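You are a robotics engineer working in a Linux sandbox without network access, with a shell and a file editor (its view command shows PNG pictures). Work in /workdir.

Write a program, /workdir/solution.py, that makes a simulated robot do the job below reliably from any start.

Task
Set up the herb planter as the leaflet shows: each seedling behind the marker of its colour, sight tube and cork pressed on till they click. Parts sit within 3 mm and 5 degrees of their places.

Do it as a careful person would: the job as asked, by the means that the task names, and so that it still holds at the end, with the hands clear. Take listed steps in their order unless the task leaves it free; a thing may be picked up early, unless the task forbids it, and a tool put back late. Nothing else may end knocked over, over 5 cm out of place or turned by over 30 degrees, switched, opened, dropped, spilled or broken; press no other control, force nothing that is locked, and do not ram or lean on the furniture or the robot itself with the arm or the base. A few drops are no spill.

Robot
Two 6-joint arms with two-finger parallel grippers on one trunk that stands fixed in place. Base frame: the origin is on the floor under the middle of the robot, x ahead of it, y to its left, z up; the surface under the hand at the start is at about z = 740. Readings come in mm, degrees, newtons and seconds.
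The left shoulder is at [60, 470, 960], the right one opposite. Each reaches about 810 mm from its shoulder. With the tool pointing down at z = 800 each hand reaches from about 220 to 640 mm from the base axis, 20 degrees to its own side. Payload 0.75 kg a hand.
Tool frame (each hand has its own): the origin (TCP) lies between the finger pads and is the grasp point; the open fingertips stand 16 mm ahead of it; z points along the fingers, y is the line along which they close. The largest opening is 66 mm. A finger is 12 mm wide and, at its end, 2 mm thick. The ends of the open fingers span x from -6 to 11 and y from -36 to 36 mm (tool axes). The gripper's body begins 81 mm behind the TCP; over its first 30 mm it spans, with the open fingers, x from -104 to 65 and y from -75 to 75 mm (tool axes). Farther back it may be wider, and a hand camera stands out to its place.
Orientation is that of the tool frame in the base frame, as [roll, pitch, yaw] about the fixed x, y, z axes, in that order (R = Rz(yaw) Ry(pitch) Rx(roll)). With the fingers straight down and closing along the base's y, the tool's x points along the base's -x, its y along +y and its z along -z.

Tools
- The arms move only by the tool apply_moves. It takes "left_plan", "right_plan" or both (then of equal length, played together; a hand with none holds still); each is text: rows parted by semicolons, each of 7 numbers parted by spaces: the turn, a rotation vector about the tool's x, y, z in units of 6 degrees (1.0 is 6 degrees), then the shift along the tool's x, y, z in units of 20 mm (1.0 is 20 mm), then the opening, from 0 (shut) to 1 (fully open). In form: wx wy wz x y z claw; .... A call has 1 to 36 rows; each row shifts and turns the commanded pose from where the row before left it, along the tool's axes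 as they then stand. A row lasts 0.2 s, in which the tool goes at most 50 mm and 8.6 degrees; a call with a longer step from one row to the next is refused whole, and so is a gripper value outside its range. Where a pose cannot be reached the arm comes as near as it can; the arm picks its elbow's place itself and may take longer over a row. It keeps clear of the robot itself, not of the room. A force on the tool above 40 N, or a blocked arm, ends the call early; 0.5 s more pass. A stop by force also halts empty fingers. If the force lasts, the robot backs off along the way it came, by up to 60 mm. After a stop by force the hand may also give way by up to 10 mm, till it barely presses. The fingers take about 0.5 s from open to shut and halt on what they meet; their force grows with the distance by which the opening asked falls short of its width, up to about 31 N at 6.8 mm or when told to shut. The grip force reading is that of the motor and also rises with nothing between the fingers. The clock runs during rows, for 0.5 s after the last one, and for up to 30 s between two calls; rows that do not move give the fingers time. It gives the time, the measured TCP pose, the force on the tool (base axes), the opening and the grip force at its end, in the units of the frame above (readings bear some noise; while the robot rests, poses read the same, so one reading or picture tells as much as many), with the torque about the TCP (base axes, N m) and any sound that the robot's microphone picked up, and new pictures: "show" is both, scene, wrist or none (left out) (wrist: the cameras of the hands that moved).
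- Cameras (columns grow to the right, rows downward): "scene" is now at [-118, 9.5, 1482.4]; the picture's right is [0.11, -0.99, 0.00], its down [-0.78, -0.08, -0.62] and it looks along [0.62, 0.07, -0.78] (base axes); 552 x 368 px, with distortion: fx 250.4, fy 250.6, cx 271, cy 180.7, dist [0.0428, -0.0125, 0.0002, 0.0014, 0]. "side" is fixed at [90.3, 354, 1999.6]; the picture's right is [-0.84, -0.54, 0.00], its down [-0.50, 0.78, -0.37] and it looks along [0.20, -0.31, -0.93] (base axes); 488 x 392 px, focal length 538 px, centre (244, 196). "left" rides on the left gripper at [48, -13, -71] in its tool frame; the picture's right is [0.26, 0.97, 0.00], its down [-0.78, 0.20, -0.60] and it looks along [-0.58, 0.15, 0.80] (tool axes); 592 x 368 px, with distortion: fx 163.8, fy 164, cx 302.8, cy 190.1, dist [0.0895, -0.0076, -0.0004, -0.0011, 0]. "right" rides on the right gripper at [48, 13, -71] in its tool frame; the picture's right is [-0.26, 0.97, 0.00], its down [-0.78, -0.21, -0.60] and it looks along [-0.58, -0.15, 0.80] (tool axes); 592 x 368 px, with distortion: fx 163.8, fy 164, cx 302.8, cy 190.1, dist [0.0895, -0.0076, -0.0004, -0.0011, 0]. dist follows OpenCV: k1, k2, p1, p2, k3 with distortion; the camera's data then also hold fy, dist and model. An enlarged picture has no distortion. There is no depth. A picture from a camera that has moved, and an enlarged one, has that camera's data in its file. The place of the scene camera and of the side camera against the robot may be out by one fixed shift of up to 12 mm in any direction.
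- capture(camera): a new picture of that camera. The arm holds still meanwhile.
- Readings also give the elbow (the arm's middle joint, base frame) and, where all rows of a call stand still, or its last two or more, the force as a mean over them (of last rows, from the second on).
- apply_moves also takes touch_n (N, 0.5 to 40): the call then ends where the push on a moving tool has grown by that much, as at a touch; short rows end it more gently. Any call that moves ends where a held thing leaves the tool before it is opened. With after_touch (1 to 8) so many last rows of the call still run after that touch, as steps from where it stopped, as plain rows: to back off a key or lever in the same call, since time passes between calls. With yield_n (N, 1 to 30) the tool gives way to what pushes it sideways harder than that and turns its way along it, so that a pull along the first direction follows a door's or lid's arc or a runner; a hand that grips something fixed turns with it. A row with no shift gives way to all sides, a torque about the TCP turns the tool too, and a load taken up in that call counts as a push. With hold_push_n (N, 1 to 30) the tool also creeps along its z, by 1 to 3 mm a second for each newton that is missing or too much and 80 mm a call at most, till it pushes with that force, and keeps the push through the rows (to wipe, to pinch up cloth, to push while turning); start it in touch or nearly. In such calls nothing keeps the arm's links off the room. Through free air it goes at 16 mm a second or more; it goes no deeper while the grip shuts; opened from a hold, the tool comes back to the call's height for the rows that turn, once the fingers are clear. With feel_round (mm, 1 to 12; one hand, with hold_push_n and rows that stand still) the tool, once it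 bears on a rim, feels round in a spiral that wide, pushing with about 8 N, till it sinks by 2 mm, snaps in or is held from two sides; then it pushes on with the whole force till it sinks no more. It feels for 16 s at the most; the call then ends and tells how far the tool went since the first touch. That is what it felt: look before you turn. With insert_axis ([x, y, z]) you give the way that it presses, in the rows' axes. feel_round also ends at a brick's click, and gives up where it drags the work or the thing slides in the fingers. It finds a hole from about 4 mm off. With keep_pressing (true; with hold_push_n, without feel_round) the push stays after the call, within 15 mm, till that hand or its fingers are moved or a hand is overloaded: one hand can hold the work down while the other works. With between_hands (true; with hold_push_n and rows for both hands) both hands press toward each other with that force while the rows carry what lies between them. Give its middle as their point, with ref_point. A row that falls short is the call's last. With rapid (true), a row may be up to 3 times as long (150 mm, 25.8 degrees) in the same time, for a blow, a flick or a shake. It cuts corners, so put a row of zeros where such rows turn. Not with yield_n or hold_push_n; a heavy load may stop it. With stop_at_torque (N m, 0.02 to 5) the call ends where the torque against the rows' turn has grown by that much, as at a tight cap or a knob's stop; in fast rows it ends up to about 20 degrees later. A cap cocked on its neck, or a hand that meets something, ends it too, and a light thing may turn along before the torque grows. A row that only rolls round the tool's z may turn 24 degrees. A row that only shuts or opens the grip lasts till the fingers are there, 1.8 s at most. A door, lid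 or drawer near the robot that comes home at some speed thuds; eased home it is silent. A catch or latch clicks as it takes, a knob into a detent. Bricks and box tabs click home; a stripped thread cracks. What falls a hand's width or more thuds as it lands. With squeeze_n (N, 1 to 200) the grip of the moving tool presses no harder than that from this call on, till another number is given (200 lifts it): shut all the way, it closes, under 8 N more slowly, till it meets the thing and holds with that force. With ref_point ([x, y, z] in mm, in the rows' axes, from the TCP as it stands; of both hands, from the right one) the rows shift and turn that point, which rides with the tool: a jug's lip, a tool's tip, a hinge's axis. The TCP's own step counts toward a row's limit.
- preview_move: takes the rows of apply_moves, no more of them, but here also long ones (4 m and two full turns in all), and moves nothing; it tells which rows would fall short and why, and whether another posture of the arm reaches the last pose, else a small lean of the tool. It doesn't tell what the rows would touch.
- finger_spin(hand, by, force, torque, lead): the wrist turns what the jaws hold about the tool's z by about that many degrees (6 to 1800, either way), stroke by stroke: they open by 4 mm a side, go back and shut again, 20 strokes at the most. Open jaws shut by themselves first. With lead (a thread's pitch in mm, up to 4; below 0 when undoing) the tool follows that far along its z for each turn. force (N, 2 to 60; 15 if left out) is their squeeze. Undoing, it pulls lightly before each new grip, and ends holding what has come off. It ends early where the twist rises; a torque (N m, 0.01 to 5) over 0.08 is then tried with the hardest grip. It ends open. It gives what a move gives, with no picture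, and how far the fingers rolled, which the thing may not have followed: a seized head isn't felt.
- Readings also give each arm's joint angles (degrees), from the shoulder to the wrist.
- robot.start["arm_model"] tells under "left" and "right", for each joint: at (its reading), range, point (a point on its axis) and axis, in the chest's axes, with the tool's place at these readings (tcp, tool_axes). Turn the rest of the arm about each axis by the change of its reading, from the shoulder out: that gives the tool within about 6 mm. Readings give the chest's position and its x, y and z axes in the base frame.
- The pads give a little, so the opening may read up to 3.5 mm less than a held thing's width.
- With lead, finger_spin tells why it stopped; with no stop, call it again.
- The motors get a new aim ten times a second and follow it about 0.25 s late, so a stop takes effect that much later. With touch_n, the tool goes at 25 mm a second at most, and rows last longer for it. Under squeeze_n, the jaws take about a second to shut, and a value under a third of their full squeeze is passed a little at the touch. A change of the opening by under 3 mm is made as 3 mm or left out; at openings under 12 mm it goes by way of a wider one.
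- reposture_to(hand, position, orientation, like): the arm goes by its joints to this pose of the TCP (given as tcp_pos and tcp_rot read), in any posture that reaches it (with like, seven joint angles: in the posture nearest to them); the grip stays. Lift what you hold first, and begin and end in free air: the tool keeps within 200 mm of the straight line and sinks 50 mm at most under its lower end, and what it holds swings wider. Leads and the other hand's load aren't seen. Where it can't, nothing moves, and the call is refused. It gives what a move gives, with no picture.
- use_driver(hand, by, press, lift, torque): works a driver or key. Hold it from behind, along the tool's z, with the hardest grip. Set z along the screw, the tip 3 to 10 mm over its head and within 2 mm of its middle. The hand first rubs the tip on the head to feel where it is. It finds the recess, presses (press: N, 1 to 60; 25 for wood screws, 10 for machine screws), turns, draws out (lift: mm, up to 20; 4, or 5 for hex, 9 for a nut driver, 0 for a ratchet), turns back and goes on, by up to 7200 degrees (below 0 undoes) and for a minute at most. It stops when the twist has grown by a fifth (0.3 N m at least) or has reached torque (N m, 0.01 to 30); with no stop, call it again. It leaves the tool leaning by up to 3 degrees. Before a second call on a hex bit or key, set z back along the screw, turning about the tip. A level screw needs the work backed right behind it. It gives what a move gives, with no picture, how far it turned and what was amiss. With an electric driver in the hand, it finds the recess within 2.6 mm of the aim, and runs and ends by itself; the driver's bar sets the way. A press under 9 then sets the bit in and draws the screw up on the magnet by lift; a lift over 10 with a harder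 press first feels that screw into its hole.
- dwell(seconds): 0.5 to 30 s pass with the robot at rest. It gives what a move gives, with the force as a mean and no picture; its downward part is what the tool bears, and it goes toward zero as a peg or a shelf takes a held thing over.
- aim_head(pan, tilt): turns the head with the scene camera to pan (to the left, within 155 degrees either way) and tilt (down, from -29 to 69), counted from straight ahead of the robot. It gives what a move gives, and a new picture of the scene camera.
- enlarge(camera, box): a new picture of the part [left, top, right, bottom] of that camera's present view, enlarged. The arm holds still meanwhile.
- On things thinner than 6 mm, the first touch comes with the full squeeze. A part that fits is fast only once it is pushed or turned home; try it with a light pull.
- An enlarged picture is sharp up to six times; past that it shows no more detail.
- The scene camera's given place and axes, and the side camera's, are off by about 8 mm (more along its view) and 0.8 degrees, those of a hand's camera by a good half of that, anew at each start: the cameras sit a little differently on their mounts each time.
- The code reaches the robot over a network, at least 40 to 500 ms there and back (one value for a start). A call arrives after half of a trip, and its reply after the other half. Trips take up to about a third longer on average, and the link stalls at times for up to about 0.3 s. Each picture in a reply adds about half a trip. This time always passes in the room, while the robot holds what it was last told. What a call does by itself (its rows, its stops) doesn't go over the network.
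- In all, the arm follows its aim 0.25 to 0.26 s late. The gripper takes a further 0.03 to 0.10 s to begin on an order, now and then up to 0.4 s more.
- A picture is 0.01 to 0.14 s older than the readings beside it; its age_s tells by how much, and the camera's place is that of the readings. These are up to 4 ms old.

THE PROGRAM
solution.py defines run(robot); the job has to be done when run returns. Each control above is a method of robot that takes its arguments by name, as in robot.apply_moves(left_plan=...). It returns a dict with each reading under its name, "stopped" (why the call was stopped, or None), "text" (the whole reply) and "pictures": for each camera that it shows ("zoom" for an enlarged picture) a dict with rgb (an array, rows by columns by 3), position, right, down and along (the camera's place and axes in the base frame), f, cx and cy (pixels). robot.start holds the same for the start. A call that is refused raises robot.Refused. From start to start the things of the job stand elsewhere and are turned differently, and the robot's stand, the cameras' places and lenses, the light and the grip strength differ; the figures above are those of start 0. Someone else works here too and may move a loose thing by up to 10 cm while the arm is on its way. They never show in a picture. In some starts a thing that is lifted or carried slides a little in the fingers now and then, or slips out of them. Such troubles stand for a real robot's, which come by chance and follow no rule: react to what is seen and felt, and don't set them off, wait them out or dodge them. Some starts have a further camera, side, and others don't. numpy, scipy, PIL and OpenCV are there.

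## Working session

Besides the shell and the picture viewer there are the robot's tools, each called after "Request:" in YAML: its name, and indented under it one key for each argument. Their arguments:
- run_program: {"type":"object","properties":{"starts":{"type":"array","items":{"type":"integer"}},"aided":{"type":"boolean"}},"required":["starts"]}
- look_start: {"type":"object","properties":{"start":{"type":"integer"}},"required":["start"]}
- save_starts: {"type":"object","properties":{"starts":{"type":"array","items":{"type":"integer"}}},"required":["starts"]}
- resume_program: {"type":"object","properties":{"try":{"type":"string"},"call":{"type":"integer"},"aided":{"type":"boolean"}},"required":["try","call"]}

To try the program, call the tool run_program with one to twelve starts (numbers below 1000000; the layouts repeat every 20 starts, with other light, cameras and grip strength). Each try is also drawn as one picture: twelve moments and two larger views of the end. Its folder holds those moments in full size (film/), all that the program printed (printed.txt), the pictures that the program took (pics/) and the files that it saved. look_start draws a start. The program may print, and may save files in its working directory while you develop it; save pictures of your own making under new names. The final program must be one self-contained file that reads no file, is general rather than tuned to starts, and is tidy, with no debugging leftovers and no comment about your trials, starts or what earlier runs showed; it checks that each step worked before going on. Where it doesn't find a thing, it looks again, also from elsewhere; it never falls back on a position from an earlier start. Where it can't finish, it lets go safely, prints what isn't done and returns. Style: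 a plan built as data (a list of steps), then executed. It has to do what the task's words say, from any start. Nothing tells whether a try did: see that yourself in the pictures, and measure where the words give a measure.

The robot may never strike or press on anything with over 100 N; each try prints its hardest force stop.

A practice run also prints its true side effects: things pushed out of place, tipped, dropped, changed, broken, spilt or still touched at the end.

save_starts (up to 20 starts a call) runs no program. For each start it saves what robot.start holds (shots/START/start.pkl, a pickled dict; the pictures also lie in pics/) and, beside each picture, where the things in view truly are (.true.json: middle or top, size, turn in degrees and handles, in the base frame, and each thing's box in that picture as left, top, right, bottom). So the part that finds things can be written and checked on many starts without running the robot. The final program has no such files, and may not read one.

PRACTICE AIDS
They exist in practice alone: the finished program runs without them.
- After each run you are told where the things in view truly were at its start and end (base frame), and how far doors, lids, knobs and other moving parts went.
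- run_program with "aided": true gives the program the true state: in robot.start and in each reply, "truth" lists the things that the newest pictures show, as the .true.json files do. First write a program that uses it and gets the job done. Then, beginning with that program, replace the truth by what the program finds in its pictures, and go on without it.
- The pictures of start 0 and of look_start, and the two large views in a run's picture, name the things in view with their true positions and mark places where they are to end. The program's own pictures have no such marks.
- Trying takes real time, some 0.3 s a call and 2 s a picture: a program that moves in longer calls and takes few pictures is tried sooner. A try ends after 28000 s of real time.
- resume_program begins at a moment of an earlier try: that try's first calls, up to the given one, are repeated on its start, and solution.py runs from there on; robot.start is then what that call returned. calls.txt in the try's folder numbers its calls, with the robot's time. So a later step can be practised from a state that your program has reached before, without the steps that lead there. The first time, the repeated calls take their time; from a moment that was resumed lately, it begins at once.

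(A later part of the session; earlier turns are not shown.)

```bash
cd /workdir && ls -la . src dev && cat src/10_base.py src/20_shapes.py src/25_kit.py
```

```text
.:
total 48
drwxr-xr-x  8 agent agent  4096 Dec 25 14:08 .
drwxr-xr-x 22 root  root   4096 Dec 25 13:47 ..
drwxr-xr-x  2 agent agent  4096 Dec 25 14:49 dev
drwxr-xr-x  2 agent agent  4096 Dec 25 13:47 pics
drwxr-xr-x 19 agent agent  4096 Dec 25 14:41 runs
drwxr-xr-x 22 agent agent  4096 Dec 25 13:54 shots
-rw-r--r--  1 agent agent 13747 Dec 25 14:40 solution.py
drwxr-xr-x  2 agent agent  4096 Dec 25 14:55 src
drwxr-xr-x  3 agent agent  4096 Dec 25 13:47 start0

dev:
total 832
drwxr-xr-x 2 agent agent   4096 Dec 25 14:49 .
drwxr-xr-x 8 agent agent   4096 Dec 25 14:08 ..
-rw-r--r-- 1 agent agent    873 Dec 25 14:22 D.pkl
-rw-r--r-- 1 agent agent   2580 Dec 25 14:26 exp1.py
-rw-r--r-- 1 agent agent   1845 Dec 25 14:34 exp2.py
-rw-r--r-- 1 agent agent   1005 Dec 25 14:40 exp3.py
-rw-r--r-- 1 agent agent   2466 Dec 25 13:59 exp_head.py
-rw-r--r-- 1 agent agent   2177 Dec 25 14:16 finger.pkl
-rw-r--r-- 1 agent agent    959 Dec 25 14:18 lib.py
-rw-r--r-- 1 agent agent   3526 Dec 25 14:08 model0.py
-rw-r--r-- 1 agent agent 738786 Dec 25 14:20 poses.pkl
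-rw-r--r-- 1 agent agent    522 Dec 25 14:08 t1.py
-rw-r--r-- 1 agent agent   1352 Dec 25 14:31 t10.py
-rw-r--r-- 1 agent agent    815 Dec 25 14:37 t11.py
-rw-r--r-- 1 agent agent    537 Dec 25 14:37 t12.py
-rw-r--r-- 1 agent agent   1571 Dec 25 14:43 t13.py
-rw-r--r-- 1 agent agent   1773 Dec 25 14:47 t14.py
-rw-r--r-- 1 agent agent    968 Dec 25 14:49 t15.py
-rw-r--r-- 1 agent agent    499 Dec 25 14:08 t2.py
-rw-r--r-- 1 agent agent    863 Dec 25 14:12 t3.py
-rw-r--r-- 1 agent agent   1074 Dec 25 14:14 t4.py
-rw-r--r-- 1 agent agent   4237 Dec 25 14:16 t5.py
-rw-r--r-- 1 agent agent   1095 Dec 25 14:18 t6.py
-rw-r--r-- 1 agent agent   1222 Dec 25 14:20 t7.py
-rw-r--r-- 1 agent agent   2545 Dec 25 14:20 t8.py
-rw-r--r-- 1 agent agent   1188 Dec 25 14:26 t9.py
-rw-r--r-- 1 agent agent    764 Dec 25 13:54 util.py

src:
total 84
drwxr-xr-x 2 agent agent  4096 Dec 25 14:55 .
drwxr-xr-x 8 agent agent  4096 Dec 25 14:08 ..
-rw-r--r-- 1 agent agent  2203 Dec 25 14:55 10_base.py
-rw-r--r-- 1 agent agent  7318 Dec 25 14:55 20_shapes.py
-rw-r--r-- 1 agent agent  6356 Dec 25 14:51 25_kit.py
-rw-r--r-- 1 agent agent 17949 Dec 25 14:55 30_vision.py
-rw-r--r-- 1 agent agent  2254 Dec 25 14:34 40_chain.py
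-rw-r--r-- 1 agent agent  8454 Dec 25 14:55 45_bench.py
-rw-r--r-- 1 agent agent  8835 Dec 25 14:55 50_hand.py
-rw-r--r-- 1 agent agent  7551 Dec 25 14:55 55_reach.py
"""Sets up the herb planter: float, deck, sight tube, cork, pots, seedlings and markers.

The head camera maps the kit by fitting models of the parts to the edges in its pictures. Each
hand is then steered by its own camera, which sees the held part and its place at once.
Lengths are in mm, angles in degrees unless a name says otherwise, poses are 4 x 4 matrices.
"""
from dataclasses import dataclass, replace
from itertools import product

import cv2
import numpy as np
from scipy.spatial import ConvexHull
from scipy.spatial.transform import Rotation

UP = np.array([0.0, 0.0, 1.0])


class Trouble(Exception):
    """A step did not go as planned."""


# ---------------------------------------------------------------------------------- poses

def turn(vector):
    """The rotation matrix of a rotation vector."""
    return cv2.Rodrigues(np.radians(np.asarray(vector, float)))[0]


def turn_of(matrix):
    """The rotation vector of a rotation matrix."""
    return np.degrees(Rotation.from_matrix(matrix).as_rotvec())


def pose(place=(0, 0, 0), axes=None):
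    out = np.eye(4)
    out[:3, 3] = place
    if axes is not None:
        out[:3, :3] = axes
    return out


def upright(place, yaw=0.0):
    return pose(place, turn([0, 0, yaw]))


def inverse(frame):
    return pose(-frame[:3, :3].T @ frame[:3, 3], frame[:3, :3].T)


def carry(frame, points):
    return np.asarray(points, float) @ frame[:3, :3].T + frame[:3, 3]


def nudged(frame, step):
    """The frame shifted by step[:3] and turned about its own origin by step[3:], in outer axes."""
    return pose(frame[:3, 3] + step[:3], turn(step[3:]) @ frame[:3, :3])


def step_between(start, end):
    return np.r_[end[:3, 3] - start[:3, 3], turn_of(end[:3, :3] @ start[:3, :3].T)]


def raised(frame, height):
    return pose(frame[:3, 3] + height * UP, frame[:3, :3])


def yaw_of(frame):
    return np.degrees(np.arctan2(frame[1, 0] - frame[0, 1], frame[0, 0] + frame[1, 1]))


def lean_of(frame):
    return np.degrees(np.arccos(np.clip(frame[2, 2], -1, 1)))


def norm(vector):
    return float(np.linalg.norm(vector))


def unit(vectors):
    return vectors / np.maximum(np.linalg.norm(vectors, axis=-1, keepdims=True), 1e-9)


# ---------------------------------------------------------------------------------- shapes

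COLOURS = {
    'board': (205, 180, 155), 'blue': (52, 78, 128), 'bamboo': (196, 128, 64),
    'clay': (200, 86, 58), 'walnut': (135, 84, 50), 'cork': (205, 148, 92),
    'red': (225, 48, 40), 'white': (225, 200, 185), 'glass': (150, 150, 148),
    'purple': (100, 44, 105), 'yellow': (200, 148, 30), 'orange': (205, 80, 26),
    'soil': (84, 60, 48), 'table': (205, 160, 122), 'unknown': (128, 128, 128),
}
STUFF = {name: index for index, name in enumerate(COLOURS)}


def tones(rgb):
    """Logarithmic colour, in which light and colour cast are mere offsets."""
    return np.log(np.asarray(rgb, np.float32) + 12.0)


def tint(tone):
    return tone - tone.mean(axis=-1, keepdims=True)


TONES = tones(list(COLOURS.values()))
GLOSS = np.array([name in ('blue', 'purple', 'yellow', 'orange', 'red') for name in COLOURS])


class Shape:
    """The surfaces of a thing, to trace rays and gaps, and the edges that pictures show of it."""

    def __init__(self):
        self.bands, self.blocks, self.limbs, self.curves = [], [], [], []
        self.corners = np.zeros((0, 3))

    def lathe(self, stuff, profile, rings=(), limbs=(), at=(0, 0)):
        """A turned surface; rings and limbs number the profile's points and spans that show."""
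        for index, ((r0, z0), (r1, z1)) in enumerate(zip(profile, profile[1:])):
            self.bands.append((*at, r0, z0, r1, z1, STUFF[stuff]))
            if index in limbs:
                self.limbs.append((*at, r0, z0, r1, z1))
        for index in rings:
            self.ring(*profile[index], at)
        radius, heights = max(r for r, _ in profile), [z for _, z in profile]
        self._extend([at[0] - radius, at[1] - radius, min(heights)],
                     [at[0] + radius, at[1] + radius, max(heights)])
        return self

    def hull(self, stuff, points, holes=()):
        """A convex solid, with upright holes (x, y, radius) through it."""
        planes = np.unique(np.round(ConvexHull(points).equations, 6), axis=0)
        self.blocks.append((planes, STUFF[stuff], holes))
        self._extend(*points)
        return self

    def box(self, stuff, xs, ys, zs, holes=()):
        return self.hull(stuff, [(x, y, z) for x in xs for y in ys for z in zs], holes)

    def ring(self, radius, height, at=(0, 0)):
        angle = np.linspace(0, 2 * np.pi, max(24, int(radius * 8)), endpoint=False)
        cos, sin = np.cos(angle), np.sin(angle)
        self.curves.append((np.c_[at[0] + radius * cos, at[1] + radius * sin, 0 * cos + height],
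                            np.c_[-sin, cos, 0 * cos]))
        return self

    def line(self, start, end, trim=0.7):
        self.curves.append(self._line(start, end, trim))
        return self

    def frame(self, xs, ys, height, trim=0.7):
        """The four edges of a level rectangle."""
        for x in xs:
            self.line((x, ys[0], height), (x, ys[1], height), trim)
        for y in ys:
            self.line((xs[0], y, height), (xs[1], y, height), trim)
        return self

    @staticmethod
    def _line(start, end, trim):
        start, end = np.array(start, float), np.array(end, float)
        length, way = norm(end - start), unit(end - start)
        run = np.linspace(trim, length - trim, max(3, int(length / 0.8)))
        return start + run[:, None] * way, np.tile(way, (len(run), 1))

    def _extend(self, *points):
        self.corners = np.vstack([self.corners, points])
        self.low, self.high = self.corners.min(axis=0), self.corners.max(axis=0)

    def edges(self, eye):
        """Points and tangents of each edge, with the outlines of round faces as seen from eye."""
        curves = list(self.curves)
        for x, y, r0, z0, r1, z1 in self.limbs:
            reach = max(np.hypot(eye[0] - x, eye[1] - y), 1e-6)
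            cos = (r0 + (r1 - r0) * (eye[2] - z0) / (z1 - z0)) / reach
            for sign in (1, -1) if abs(cos) < 0.97 else ():
                angle = np.arctan2(eye[1] - y, eye[0] - x) + sign * np.arccos(cos)
                curves.append(self._line(*[(x + r * np.cos(angle), y + r * np.sin(angle), z)
                                           for r, z in ((r0, z0), (r1, z1))], 0.7))
        return curves

    def cloud(self):
        """Some points of the shape's edges."""
        return np.vstack([points[::8] for points, _ in self.curves])

    def clearance(self, points):
        """A lower bound of each point's distance from the shape, with its hollows filled."""
        gaps = [(points @ planes[:, :3].T + planes[:, 3]).max(axis=1)
                for planes, _, _ in self.blocks]
        for x, y, r0, z0, r1, z1, _ in self.bands:
            gaps.append(np.maximum(np.hypot(points[:, 0] - x, points[:, 1] - y) - max(r0, r1),
                                   np.abs(points[:, 2] - (z0 + z1) / 2) - abs(z1 - z0) / 2))
        return np.min(gaps, axis=0)

    def trace(self, eye, rays):
        """For each unit ray from eye: the distance to the first surface, its stuff and normal."""
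        depth, stuff = np.full(len(rays), np.inf), np.full(len(rays), -1)
        normal = np.zeros((len(rays), 3))
        rays = np.where(np.abs(rays) < 1e-9, 1e-9, rays)
        ends = np.stack([(self.low - 0.1 - eye) / rays, (self.high + 0.1 - eye) / rays])
        near = np.flatnonzero(ends.max(axis=0).min(axis=1) > ends.min(axis=0).max(axis=1).clip(0))
        if not len(near):
            return depth, stuff, normal
        rays = rays[near]

        def hit(t, valid, kind, facing):
            valid = valid & (t > 0) & (t < depth[near])
            depth[near[valid]], stuff[near[valid]] = t[valid], kind
            normal[near[valid]] = np.broadcast_to(facing, rays.shape)[valid]

        for x, y, r0, z0, r1, z1, kind in self.bands:
            flat = eye[:2] - (x, y)
            if z0 == z1:
                t = (z0 - eye[2]) / rays[:, 2]
                radius = np.linalg.norm(flat + t[:, None] * rays[:, :2], axis=1)
                hit(t, (radius - r0) * (radius - r1) <= 0, kind, UP)
                continue
            slope = (r1 - r0) / (z1 - z0)
            r_eye, r_ray = r0 + slope * (eye[2] - z0), slope * rays[:, 2]
            a = (rays[:, :2] ** 2).sum(axis=1) - r_ray ** 2 + 1e-12
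            b = rays[:, :2] @ flat - r_eye * r_ray
            square = b * b - a * (flat @ flat - r_eye ** 2)
            for sign in (1, -1):
                t = (sign * np.sqrt(square.clip(0)) - b) / a
                z = eye[2] + t * rays[:, 2]
                out = np.c_[unit(flat + t[:, None] * rays[:, :2]), 0 * t - slope]
                hit(t, (square > 0) & ((z - z0) * (z - z1) <= 0), kind, unit(out))
        for planes, kind, holes in self.blocks:
            slant = rays @ planes[:, :3].T + 1e-12
            t = -(planes[:, :3] @ eye + planes[:, 3]) / slant
            entries = np.where(slant < 0, t, -np.inf)
            entry = entries.max(axis=1)
            valid = entry < np.where(slant > 0, t, np.inf).min(axis=1)
            for x, y, radius in holes:
                valid &= np.linalg.norm(eye[:2] + entry[:, None] * rays[:, :2] - (x, y),
                                        axis=1) > radius
            hit(entry, valid, kind, planes[entries.argmax(axis=1), :3])
        return depth, stuff, normal


# ---------------------------------------------------------------------------------- the kit

TABLE = 740.0
BOARD = np.array([170.0, 235.0, 12.0])
PITCH = 70.0
WELL, FILLER, POCKET = (0.0, 125.0), (0.0, -123.2), -44.5
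HERBS = {'basil': ('purple', 77), 'chives': ('yellow', 90), 'parsley': ('orange', 70)}


def board_shape():
    """The potting board, with the rack for the markers and the stand for the float."""
    xs, ys, rack = (-BOARD[0], BOARD[0]), (-BOARD[1], BOARD[1]), ((-60, 120), (-223, -187.3))
    shape = Shape().box('board', xs, ys, (-BOARD[2], 0)).frame(xs, ys, 0, 12)
    shape.box('walnut', *rack, (0, 16)).frame(*rack, 16, 4).frame(*rack, 0, 4)
    return shape.lathe('walnut', [(17.8, 0), (17.8, 12.3), (11.3, 12.3), (11.3, 0)], (0, 1, 2),
                       at=(-40, 200))


def trough_shape():
    shape = Shape().box('blue', (-31, 31), (-146, 146), (0, 4))
    for sign in (1, -1):
        shape.box('blue', (sign * 30.7, sign * 36.8), (-150, 150), (0, 51))
        shape.box('blue', (-35, 35), (sign * 146, sign * 152), (0, 51))
        shape.box('blue', (sign * 26.6, sign * 30.7), (-146, 146), (0, 44))
        shape.box('blue', (-31, 31), (sign * 141.3, sign * 146), (0, 44))
    for height in (0, 51):
        shape.frame((-36.8, 36.8), (-152, 152), height, 8)
    shape.frame((-30.7, 30.7), (-146, 146), 51).frame((-26.6, 26.6), (-141.3, 141.3), 44)
    shape.lathe('blue', [(13.5, 4), (13.5, 30.7), (12, 30.7), (12, 4)], (1, 2), at=WELL)
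    for y in (PITCH, 0, -PITCH):
        sides, heights = (y - 11.8, y + 11.8), (22.6, 45.8)
        shape.box('blue', (-50.8, -47), sides, heights).box('blue', (-42, -36.8), sides, heights)
        shape.frame((-47, -42), (y - 6.8, y + 6.8), 45.8)
        for side, height in zip(sides, heights):
            shape.box('blue', (-47, -42), (side, y + 6.8 * np.sign(side - y)), heights)
            shape.line((-50.8, side, 45.8), (-36.8, side, 45.8))
            shape.line((-50.8, sides[0], height), (-50.8, sides[1], height))
    return shape


def deck_shape():
    holes = [(0, y, 21.6) for y in (PITCH, 0, -PITCH)] + [(*FILLER, 11.75)]
    shape = Shape().box('bamboo', (-30, 30), (-145, 145), (0, 15), holes)
    for height in (0, 15):
        shape.frame((-30, 30), (-145, 145), height, 4)
    for x, y, radius in holes:
        shape.lathe('bamboo', [(radius, 0), (radius, 15)], (0, 1), at=(x, y))
    return shape.lathe('bamboo', [(8.4, 15), (8.4, 21), (7.5, 23), (5.6, 23), (5.6, 0)], (1, 3),
                       at=WELL)


def float_shape():
    shape = Shape().lathe('white', [(0, 0), (10, 0), (10, 17), (3.6, 20)], (2,), (1,))
    return shape.lathe('red', [(3.6, 20), (3.6, 63), (2.5, 65.3), (0, 66)], (0,), (0,))


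def tube_shape():
    return Shape().lathe('glass', [(12.7, 0), (12.7, 44), (11, 45), (0, 45)], (0, 1), (0,))


def cork_shape():
    return Shape().lathe('cork', [(0, 0), (9.7, 0), (11.5, 13), (16, 13), (16, 24), (15, 26),
                                  (0, 26)], (1, 3, 5), (1, 3))


def pot_shape():
    return Shape().lathe('clay', [(0, 0), (17.8, 0), (21.4, 27), (26, 27), (26, 38), (17.2, 38),
                                  (15, 3), (0, 3)], (1, 3, 4, 5), (1, 3))


def seedling_shape(colour, height):
    shape = Shape().lathe(colour, [(0, 0), (13.8, 0), (16.5, 20), (16.6, 50.3), (15.2, 50.3)],
                          (1, 3, 4), (1, 2))
    shape.lathe('soil', [(15.2, 50.3), (15.2, 49.3), (0, 49.3)])
    return shape.lathe('unknown', [(6, 50.3), (16, 65), (16, height), (0, height)])


def marker_shape(colour):
    shape = Shape().box(colour, (-2, 2), (-18, 18), (31.8, 54))
    shape.box(colour, (-2, 2), (-6, 6), (0, 31.8))
    outline = [(-6, 0), (-6, 31.8), (-18, 31.8), (-18, 54), (18, 54), (18, 31.8), (6, 31.8), (6, 0)]
    for x in (-2, 2):
        for start, end in zip(outline, outline[1:]):
            shape.line((x, *start), (x, *end))
    return shape


@dataclass(eq=False)
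class Kind:
    """A sort of part and how to hold it.

    The fingertips reach down to the height low. Each grip is (y, heading, width): where along
    the part, how the hand is turned against it (None for any way) and how far the fingers part.
    """
    shape: Shape
    low: float = 0.0
    grips: tuple = ()
    squeeze: float = 14.0
    sockets: tuple = ()
    colour: str = None

    @property
    def round(self):
        return bool(self.grips) and self.grips[0][1] is None


def round_grip(width):
    return ((0, None, width),)


KINDS = {
    'trough': Kind(trough_shape()),
    'board': Kind(board_shape()),
    'deck': Kind(deck_shape(), 3.5, ((PITCH / 2, 0, 28), (-PITCH / 2, 0, 28)), 200),
    'pot': Kind(pot_shape(), 29.5, round_grip(52)),
    **{f'{herb} seedling': Kind(seedling_shape(colour, height), 38.5, round_grip(33), colour=colour)
       for herb, (colour, height) in HERBS.items()},
    **{f'{herb} marker': Kind(marker_shape(colour), 37, ((0, 0, 36), (0, 5, 36), (0, -5, 36)),
                              sockets=((-40, -205), (30, -205), (100, -205)), colour=colour)
       for herb, (colour, _) in HERBS.items()},
    'float': Kind(float_shape(), 50, round_grip(7), sockets=((-40, 200),)),
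    'tube': Kind(tube_shape(), 22, round_grip(26), 200),
    'cork': Kind(cork_shape(), 16, round_grip(32), 200),
}


@dataclass(eq=False)
class Step:
    """One part of the leaflet: a part of this kind goes to the place at, in the frame of base.

    It enters its place sink above its seat, and is clear of the base clear above it.
    """
    name: str
    kind: str
    base: str
    at: tuple
    sink: float
    clear: float
    clicks: bool = False


ROW = (('basil', PITCH), ('chives', 0.0), ('parsley', -PITCH))
PLAN = [
    Step('float', 'float', 'trough', (*WELL, 6), sink=25, clear=45),
    Step('deck', 'deck', 'trough', (0, 0, 44), sink=7, clear=30),
    Step('sight tube', 'tube', 'deck', (*WELL, 15), sink=8, clear=15, clicks=True),
    Step('cork', 'cork', 'deck', (*FILLER, 2), sink=13, clear=13, clicks=True),
    *[Step(f'{herb} pot', 'pot', 'deck', (0, y, -12), sink=27, clear=27) for herb, y in ROW],
    *[Step(f'{herb} seedling', f'{herb} seedling', f'{herb} pot', (0, 0, 3), sink=35, clear=35)
      for herb, _ in sorted(ROW, key=lambda entry: HERBS[entry[0]][1])],
    *[Step(f'{herb} marker', f'{herb} marker', 'trough', (POCKET, y, 26), sink=20, clear=20)
      for herb, y in ROW],
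]
```

```bash
cd /workdir && cat src/30_vision.py src/40_chain.py
```

```text
# ---------------------------------------------------------------------------------- vision

class View:
    """One picture with its lens. mount is the camera's pose in the frame that bears it."""

    def __init__(self, picture, mount=None):
        self.rgb = np.asarray(picture['rgb'])[:, :, :3].astype(np.float32)
        self.size = np.array(self.rgb.shape[1::-1])
        self.focal = np.array([picture['f'], picture.get('fy') or picture['f']], float)
        self.centre = np.array([picture['cx'], picture['cy']], float) - 0.5
        self.dist = np.zeros(5) if picture.get('dist') is None else np.array(picture['dist'], float)
        left, _, right = np.linalg.svd(np.c_[picture['right'], picture['down'], picture['along']])
        self.given = pose(picture['position'], left @ right)
        self.mount = np.eye(4) if mount is None else mount

    def project(self, points):
        points = carry(inverse(self.mount), points)
        depth = np.maximum(points[..., 2], 1e-3)
        x, y = points[..., 0] / depth, points[..., 1] / depth
        k1, k2, p1, p2, k3 = self.dist
        rr = np.minimum(x * x + y * y, 5.0)
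        gain = 1 + rr * (k1 + rr * (k2 + rr * k3))
        bent = np.stack([x * gain + 2 * p1 * x * y + p2 * (rr + 2 * x * x),
                         y * gain + p1 * (rr + 2 * y * y) + 2 * p2 * x * y], axis=-1)
        return bent * self.focal + self.centre

    def slopes(self, points):
        """How the pixels of points move with the points: an array of 2 x 3 matrices."""
        pixels = self.project(points)
        return np.stack([(self.project(points + 0.01 * way) - pixels) / 0.01
                         for way in np.eye(3)], axis=-1)

    def shows(self, points, margin=4.0):
        pixels = self.project(points)
        return ((pixels > margin) & (pixels < self.size - 1 - margin)).all(axis=-1) \
            & (unit(points - self.mount[:3, 3]) @ self.mount[:3, 2] > 0.4)

    def sample(self, pixels, image=None):
        """The picture's values at an array of pixels (rows by columns by 2)."""
        pixels, image = pixels.astype(np.float32), self.rgb if image is None else image
        return np.hstack([cv2.remap(image, part, None, cv2.INTER_LINEAR,
                                    borderMode=cv2.BORDER_REPLICATE)
                          for part in np.array_split(pixels, pixels.shape[1] // 30000 + 1, 1)])


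class Body:
    """A shape in a fit. Its pose is in the world, or in the bearer's frame if it rides along.

    slack holds how far the pose may be off (3 shifts, 3 turns about the pivot); a body without
    it is fixed. A body that is not used only hides others.
    """

    def __init__(self, shape, frame, slack=None, rides=False, used=True, pivot=(0, 0, 0)):
        self.shape, self.pose, self.pivot = shape, frame, pose(pivot)
        self.start = frame @ self.pivot
        self.slack = None if slack is None else np.array(slack, float)
        self.rides, self.used = rides, used
        self.seen, self.support, self.spread = 0, 0.0, np.full(6, np.inf)

    def before(self, bearer):
        return self.pose if self.rides else inverse(bearer) @ self.pose

    def nudge(self, step):
        self.pose = nudged(self.pose @ self.pivot, step) @ inverse(self.pivot)


def trace(bodies, bearer, eye, rays, ground):
    """The distance, stuff and normal of what each ray meets first, in the bearer's frame."""
    depth, stuff = np.full(len(rays), np.inf), np.full(len(rays), STUFF[ground])
    normal = np.zeros((len(rays), 3))
    for body in bodies:
        frame = body.before(bearer)
        t, kind, facing = body.shape.trace(carry(inverse(frame), eye), rays @ frame[:3, :3])
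        first = t < depth
        depth[first], stuff[first] = t[first], kind[first]
        normal[first] = facing[first] @ frame[:3, :3].T
    return depth, stuff, normal * -np.sign((normal * rays).sum(axis=1, keepdims=True))


def likeness(got, sides, leeway):
    """How well the tints on the two sides of edges agree with the stuffs expected there."""
    wanted = tint(TONES[sides])[:, :, None]
    sheen = tint(TONES[STUFF['board']]) - wanted
    share = (((got - wanted) * sheen).sum(axis=-1, keepdims=True)
             / ((sheen ** 2).sum(axis=-1, keepdims=True) + 1e-3)).clip(-0.5, 0.75)
    wanted = wanted + GLOSS[sides][:, :, None, None] * share * sheen
    change = wanted[1] - wanted[0]
    error = np.linalg.norm(got[1] - got[0] - change, axis=-1)
    return np.exp(-0.5 * (error / (0.13 + 0.4 * np.linalg.norm(change, axis=-1))) ** 2
                  - 0.5 * ((got - wanted) ** 2).sum(axis=(0, 3)) / leeway ** 2)


class Probes:
    """The visible edge points of the bodies in one view, and the colour steps found across them."""

    SPACING = 3.0
    CHOICES = 4

    def __init__(self, view, bearer, bodies, ground='table'):
        self.view, eye = view, view.mount[:3, 3]
        rows = [np.zeros((0, 11))]
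        for index, body in enumerate(bodies):
            frame = body.before(bearer)
            curves = body.shape.edges(carry(inverse(frame), eye)) if body.used else []
            if not curves:
                continue
            local, tangent = (np.vstack(part) for part in zip(*curves))
            number = np.repeat(np.arange(len(curves)), [len(curve[0]) for curve in curves])
            points = carry(frame, local)
            steps = np.linalg.norm(np.diff(view.project(points), axis=0, prepend=0), axis=1)
            run = np.cumsum(steps.clip(0, self.SPACING)) // self.SPACING
            keep = view.shows(points) & (np.diff(run, prepend=-1) > 0)
            rows.append(np.c_[local, points, tangent @ frame[:3, :3].T,
                              0 * number + index, number][keep])
        rows = np.vstack(rows)
        points, tangent = rows[:, 3:6], rows[:, 6:9]
        length = np.linalg.norm(points - eye, axis=1)
        across = unit(np.cross(points - eye, tangent))
        slopes = view.slopes(points)
        normal = unit(np.einsum('nij,nj->ni', slopes, tangent))[:, ::-1] * (1, -1)
        gain = np.einsum('ni,nij,nj->n', normal, slopes, across)
        normal *= np.sign(gain)[:, None]
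        pixel_wide = across / np.maximum(np.abs(gain), 1e-3)[:, None]
        offsets = (0, -1.3, 1.3, -4, 4)
        rays = unit(np.vstack([points - eye + k * pixel_wide for k in offsets]))
        depth, stuff, facing = (part.reshape(len(offsets), len(rows), *part.shape[1:])
                                for part in trace(bodies, bearer, eye, rays, ground))
        front = depth < length - 1.5
        keep = ~front[0] | (~(front[1] & front[2]) & (np.abs(depth[0] - length) < 6))
        keep &= (stuff != STUFF['unknown']).all(axis=0)
        keep &= (stuff[1] != stuff[2]) | ((facing[1] * facing[2]).sum(axis=1) < 0.8) \
            | (np.abs(np.minimum(depth[1], 1e4) - np.minimum(depth[2], 1e4)) > 12)
        self.local, self.curve = rows[keep, :3], rows[keep, 10].astype(int)
        self.body, self.sides = rows[keep, 9].astype(int), stuff[1:3, keep]
        self.normal, self.pixel = normal[keep], view.project(points[keep])
        self.found, self.merit = np.zeros((2, len(self.pixel), self.CHOICES))

    def search(self, reach):
        """Finds the colour steps within reach pixels, and rates them by the colours expected."""
        if not len(self.pixel):
            return
        run = np.arange(-reach - 3.5, reach + 3.6, 0.5)
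        line = self.pixel[:, None] + run[:, None] * self.normal[:, None]
        along = self.normal[:, None, ::-1] * (1, -1)
        rgb = sum(self.view.sample(line + k * along) for k in (-1.2, 0, 1.2)) / 3
        rgb = cv2.GaussianBlur(rgb, (7, 1), 1.0)
        tone = tones(rgb)
        merit = likeness(tint(np.stack([tone[:, 1:-9], tone[:, 9:-1]])), self.sides, 0.4)
        strength = np.linalg.norm(tone[:, 6:-4] - tone[:, 4:-6], axis=-1)
        merit *= strength ** 2 / (strength ** 2 + 0.09 ** 2)
        rise = np.linalg.norm(rgb[:, 6:-4] - rgb[:, 4:-6], axis=-1)
        low, peak, high = rise[:, :-2], rise[:, 1:-1], rise[:, 2:]
        merit = merit[:, 1:-1] * ((peak >= low) & (peak > high))
        place = run[6:-6] + 0.25 * (high - low) / np.maximum(2 * peak - low - high, 1e-6)
        best = np.argsort(-merit, axis=1)[:, :self.CHOICES]
        self.merit = np.take_along_axis(merit, best, axis=1)
        self.found = np.where(self.merit > 0, np.take_along_axis(place, best, axis=1), 0.0)

    def match(self, moved, blur, some=slice(None)):
        """Each probe's way to its likeliest step and its trust, were the model moved so far."""
        miss = self.found[some] - moved[..., None]
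        weight = self.merit[some] * np.exp(-0.5 * (miss / blur) ** 2)
        total = weight.sum(axis=-1)
        return (weight * miss).sum(axis=-1) / (total + 1e-9), total / (total + 0.15)

    def slopes(self, bearer, bodies, loose):
        """How the probes move across their edges with each unknown, and how far they have moved."""
        rows = np.zeros((len(self.pixel), 6 + 6 * len(loose)))
        outer, points = np.zeros((2, len(self.pixel), 3))
        for index in np.unique(self.body):
            mine = self.body == index
            outer[mine] = carry(bodies[index].pose, self.local[mine])
            points[mine] = carry(bodies[index].before(bearer), self.local[mine])
        moved = ((self.view.project(points) - self.pixel) * self.normal).sum(axis=1)
        pulls = np.einsum('ni,nij->nj', self.normal, self.view.slopes(points))
        for index in np.unique(self.body):
            body, mine = bodies[index], self.body == index
            pull = pulls[mine] if body.rides else pulls[mine] @ bearer[:3, :3].T

            def about(frame):
                return np.c_[pull, np.radians(np.cross(outer[mine] - frame[:3, 3], pull))]

            if not body.rides:
                rows[mine, :6] = -about(bearer)
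            if body.slack is not None:
                column = 6 + 6 * loose.index(body)
                rows[mine, column:column + 6] = about(body.pose @ body.pivot)
        return rows, moved

    def best_guess(self, rows, moved, slack, reach):
        """The step of six unknowns, among random ones within their slack, that most edges favour."""
        some = np.flatnonzero(rows.any(axis=1))
        some = some[::len(some) // 300 + 1]
        random, best = np.random.default_rng(0), np.zeros(6)
        for width in (1.2, 0.5, 0.25) if len(some) else ():
            steps = best + np.vstack([np.zeros(6), random.normal(size=(700, 6))]) * slack * width
            blur = max(1.2, reach * width / 7)
            trust = self.match(moved[some] + steps @ rows[some].T, blur, some)[1]
            cost = ((steps / np.maximum(slack, 1e-3)) ** 2).sum(axis=1)
            best = steps[np.argmax(trust.mean(axis=1) - 0.002 * cost)]
        return best


def fit(views, bearer, slack, bodies, reaches):
    """Fits the pose of the cameras' bearer, and of the loose bodies, to the views.

    reaches are the search ranges of the rounds, in pixels of the first view. Returns the pose
    and its covariance; each body gets its pose, spread and share of edges found.
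    """
    start = bearer
    loose = [body for body in bodies if body.slack is not None]
    slacks = np.array([slack] + [body.slack for body in loose], float)
    prior = 1 / np.maximum(slacks.ravel(), 1e-3) ** 2
    scales = [min(view.focal[0] / views[0].focal[0], 3.0) for view in views]
    for reach in reaches:
        probes = [Probes(view, bearer, bodies) for view in (views if reach < 7 else views[:1])]
        for probe, scale in zip(probes, scales):
            probe.search(np.ceil(reach * scale))
        for index in range(len(slacks)) if reach == reaches[0] and reach >= 7 else ():
            if slacks[index].max() > 1:
                rows, moved = probes[0].slopes(bearer, bodies, loose)
                step = probes[0].best_guess(rows[:, 6 * index:6 * index + 6], moved,
                                            slacks[index], reach)
                if index:
                    loose[index - 1].nudge(step)
                else:
                    bearer = nudged(bearer, step)
        for blur in np.geomspace(min(reach / 2.5, 3.0), max(reach / 12, 0.7), 4):
            matrix = np.diag(prior)
            vector = prior * np.concatenate([step_between(bearer, start)] + [
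                step_between(body.pose @ body.pivot, body.start) for body in loose])
            tally = np.zeros((len(bodies), 2))
            for probe, scale in zip(probes, scales):
                rows, moved = probe.slopes(bearer, bodies, loose)
                miss, trust = probe.match(moved, blur * np.sqrt(scale))
                weight = trust / (3 * blur * scale)
                matrix += rows.T @ (rows * weight[:, None])
                vector += rows.T @ (miss * weight)
                np.add.at(tally, probe.body, np.c_[np.ones(len(trust)), trust > 0.45])
            step = np.linalg.solve(matrix, vector).reshape(-1, 6)
            bearer = nudged(bearer, step[0])
            for body, change in zip(loose, step[1:]):
                body.nudge(change)
    doubt = np.linalg.inv(matrix)
    for body, (seen, found) in zip(bodies, tally):
        body.seen, body.support = int(seen), found / max(seen, 1)
    for body, row in zip(loose, np.sqrt(np.diag(doubt)).reshape(-1, 6)[1:]):
        body.spread = row
    return bearer, doubt[:6, :6]


def scan(view, camera, shape, attitudes, places, step):
    """Poses of a shape, best first, whose outline shows the right colours in the view.

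    Each of the attitudes (poses about the origin) is tried at each of the places, step mm apart.
    """
    middle, found = places.mean(axis=0), []
    wide = 0.8 * step * view.focal[0] / norm(middle - camera[:3, 3])
    tints = tint(tones(cv2.GaussianBlur(view.rgb, (0, 0), 0.4 * wide)))
    for attitude in attitudes:
        probes = Probes(view, camera, [Body(shape, pose(middle) @ attitude)], 'board')
        outline = np.flatnonzero(probes.sides[0] != probes.sides[1])
        spots = places
        for count, kept in ((9, len(places) // 30 + 40), (60, 40)) if len(outline) else ():
            some = outline[np.linspace(0, len(outline) - 1, count).astype(int)]
            pixels = view.project(carry(inverse(camera),
                                        carry(attitude, probes.local[some])[:, None] + spots))
            got = np.stack([view.sample(pixels + k * probes.normal[some, None], tints)
                            for k in (-wide, wide)])
            contrast = ((got[1] - got[0]) ** 2).sum(axis=-1)
            score = (likeness(got, probes.sides[:, some], 0.25)
                     * contrast / (contrast + 0.05 ** 2)).mean(axis=0)
            order = np.argsort(-score)[:kept]
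            spots, score = spots[order], score[order]
        found += [(value, pose(spot) @ attitude) for value, spot in zip(score, spots)]
    return sorted(found, key=lambda entry: -entry[0])


# The straight edges of a finger's outline, with y counted from its tip's inner face.
FINGER_EDGES = [((-4.0, 0.4, 12.7), (-23.9, 5.9, -43.4), 24),
                ((7.3, 3.8, 13.8), (12.6, 14.2, -11.0), 14),
                ((-0.9, 0.1, 16.0), (5.0, 0.1, 16.0), 5)]


def finger_points(points, gap):
    """Points of one finger, as they lie on each of the two at this opening."""
    return [(np.asarray(points, float) + (0, gap / 2, 0)) * (1, sign, 1) for sign in (1, -1)]


def find_mount(view, gap):
    """The hand camera's pose in the tool frame, from the dark outline of the open fingers."""
    line = np.vstack([np.linspace(a, b, count) for a, b, count in FINGER_EDGES])
    ahead = np.vstack([np.tile(np.subtract(b, a), (count, 1)) for a, b, count in FINGER_EDGES])
    points, further, inner = (np.vstack(finger_points(part, gap)) for part in
                              (line, line + 0.01 * ahead, 0 * line + (6, 3, -5)))

    def outline(step):
        view.mount = nudged(given, step)
        pixels = view.project(points)
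        normal = unit(view.project(further) - pixels)[:, ::-1] * (1, -1)
        return pixels, normal * np.sign(((pixels - view.project(inner)) * normal).sum(1))[:, None]

    given, bright = view.mount, cv2.GaussianBlur(view.rgb.max(axis=2), (0, 0), 0.8)
    normal = outline(np.zeros(6))[1]
    shifts = np.mgrid[-16:16.1:1.0, -12:12.1:1.0, -18:18.1:1.5].reshape(3, -1).T
    pixels = view.project(points - shifts[:, None])
    outside, inside = (tones(view.sample(pixels + k * normal, bright)) for k in (3, -3))
    step = np.r_[shifts[(outside - inside).clip(-0.3, 0.7).mean(axis=1).argmax()], 0, 0, 0]
    prior = 1 / np.array([7, 7, 7, 0.35, 0.35, 0.35]) ** 2
    for reach in (8, 5, 3, 3, 3):
        pixels, normal = outline(step)
        run = np.arange(-reach, reach + 0.01, 0.25)
        level = view.sample(pixels[:, None] + run[:, None] * normal[:, None], bright)
        rise = (level[:, 4:] - level[:, :-4]) * np.exp(-0.5 * (run[2:-2] / reach) ** 2)
        miss = run[2:-2][rise.argmax(axis=1)]
        weight = (rise.max(axis=1) / 15).clip(0, 1) / (1 + (miss * 5 / reach) ** 2)
        rows = np.array([((outline(step + 0.01 * way)[0] - pixels) * normal).sum(axis=1) / 0.01
                         for way in np.eye(6)]).T
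        step = step + np.linalg.solve(rows.T @ (rows * weight[:, None]) + np.diag(prior),
                                      rows.T @ (miss * weight) - prior * step)
    return nudged(given, step), weight.mean()


def finger_masks(gap):
    """Rough solids round the fingers, which hide what lies behind them."""
    blade = [(x, y, 16.5) for x in (-3.3, 7.4) for y in (-0.2, 3.2)] \
        + [(x, y, -50) for x in (-27, 22) for y in (6.0, 31)]
    bulge = [(x, y, z) for x, z in ((8, -34), (33, -48), (33, -60), (-28, -80), (15, -80))
             for y in (5.5, 31)]
    shape = Shape()
    for points in finger_points(blade, gap) + finger_points(bulge, gap):
        shape.hull('unknown', points)
    return Body(shape, np.eye(4), rides=True, used=False)


# ---------------------------------------------------------------------------------- kinematics

JOINTS = [0, 1, 3, 4, 5, 6]


class Chain:
    """The six joints of one arm, from the model that the robot gives at its start."""

    def __init__(self, start, side):
        model = start['arm_model'][side]
        chest = pose(start['chest position'], np.array(start['chest axes'], float).T)
        self.at = np.array(model['at'], float)[JOINTS]
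        self.limits = np.array(model['range'], float)[JOINTS]
        self.points = carry(chest, np.array(model['point'])[JOINTS])
        self.axes = unit(np.array(model['axis'], float)[JOINTS] @ chest[:3, :3].T)
        left, _, right = np.linalg.svd(np.array(model['tool_axes'], float).T)
        self.tool = chest @ pose(model['tcp'], left @ right)
        self.shoulder, self.wrist = self.points[1], carry(inverse(self.tool), self.points[4])

    def links(self, angles):
        """The tool's pose, and a point on each joint's axis and that axis."""
        frame, points, axes = np.eye(4), [], []
        for point, axis, angle in zip(self.points, self.axes, angles - self.at):
            points.append(carry(frame, point))
            axes.append(frame[:3, :3] @ axis)
            spin = turn(axis * angle)
            frame = frame @ pose(point - spin @ point, spin)
        return frame @ self.tool, np.array(points), np.array(axes)

    def slopes(self, angles):
        """The tool's pose, and its shift and turn for a degree of each joint."""
        tool, points, axes = self.links(angles)
        return tool, np.c_[np.radians(np.cross(axes, tool[:3, 3] - points)), axes].T

    def solve(self, goal, angles):
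        """The joint angles near the given ones that come closest to goal, and the miss in mm."""
        scale = np.array([1, 1, 1, 3, 3, 3.0])
        for _ in range(40):
            tool, slopes = self.slopes(angles)
            miss, slopes = step_between(tool, goal) * scale, slopes * scale[:, None]
            if norm(miss) < 0.01:
                break
            step = np.linalg.solve(slopes.T @ slopes + 0.01 * np.eye(6), slopes.T @ miss)
            angles = np.clip(angles + step * min(1, 20 / np.abs(step).max()), *self.limits.T)
        return angles, norm(miss)
```

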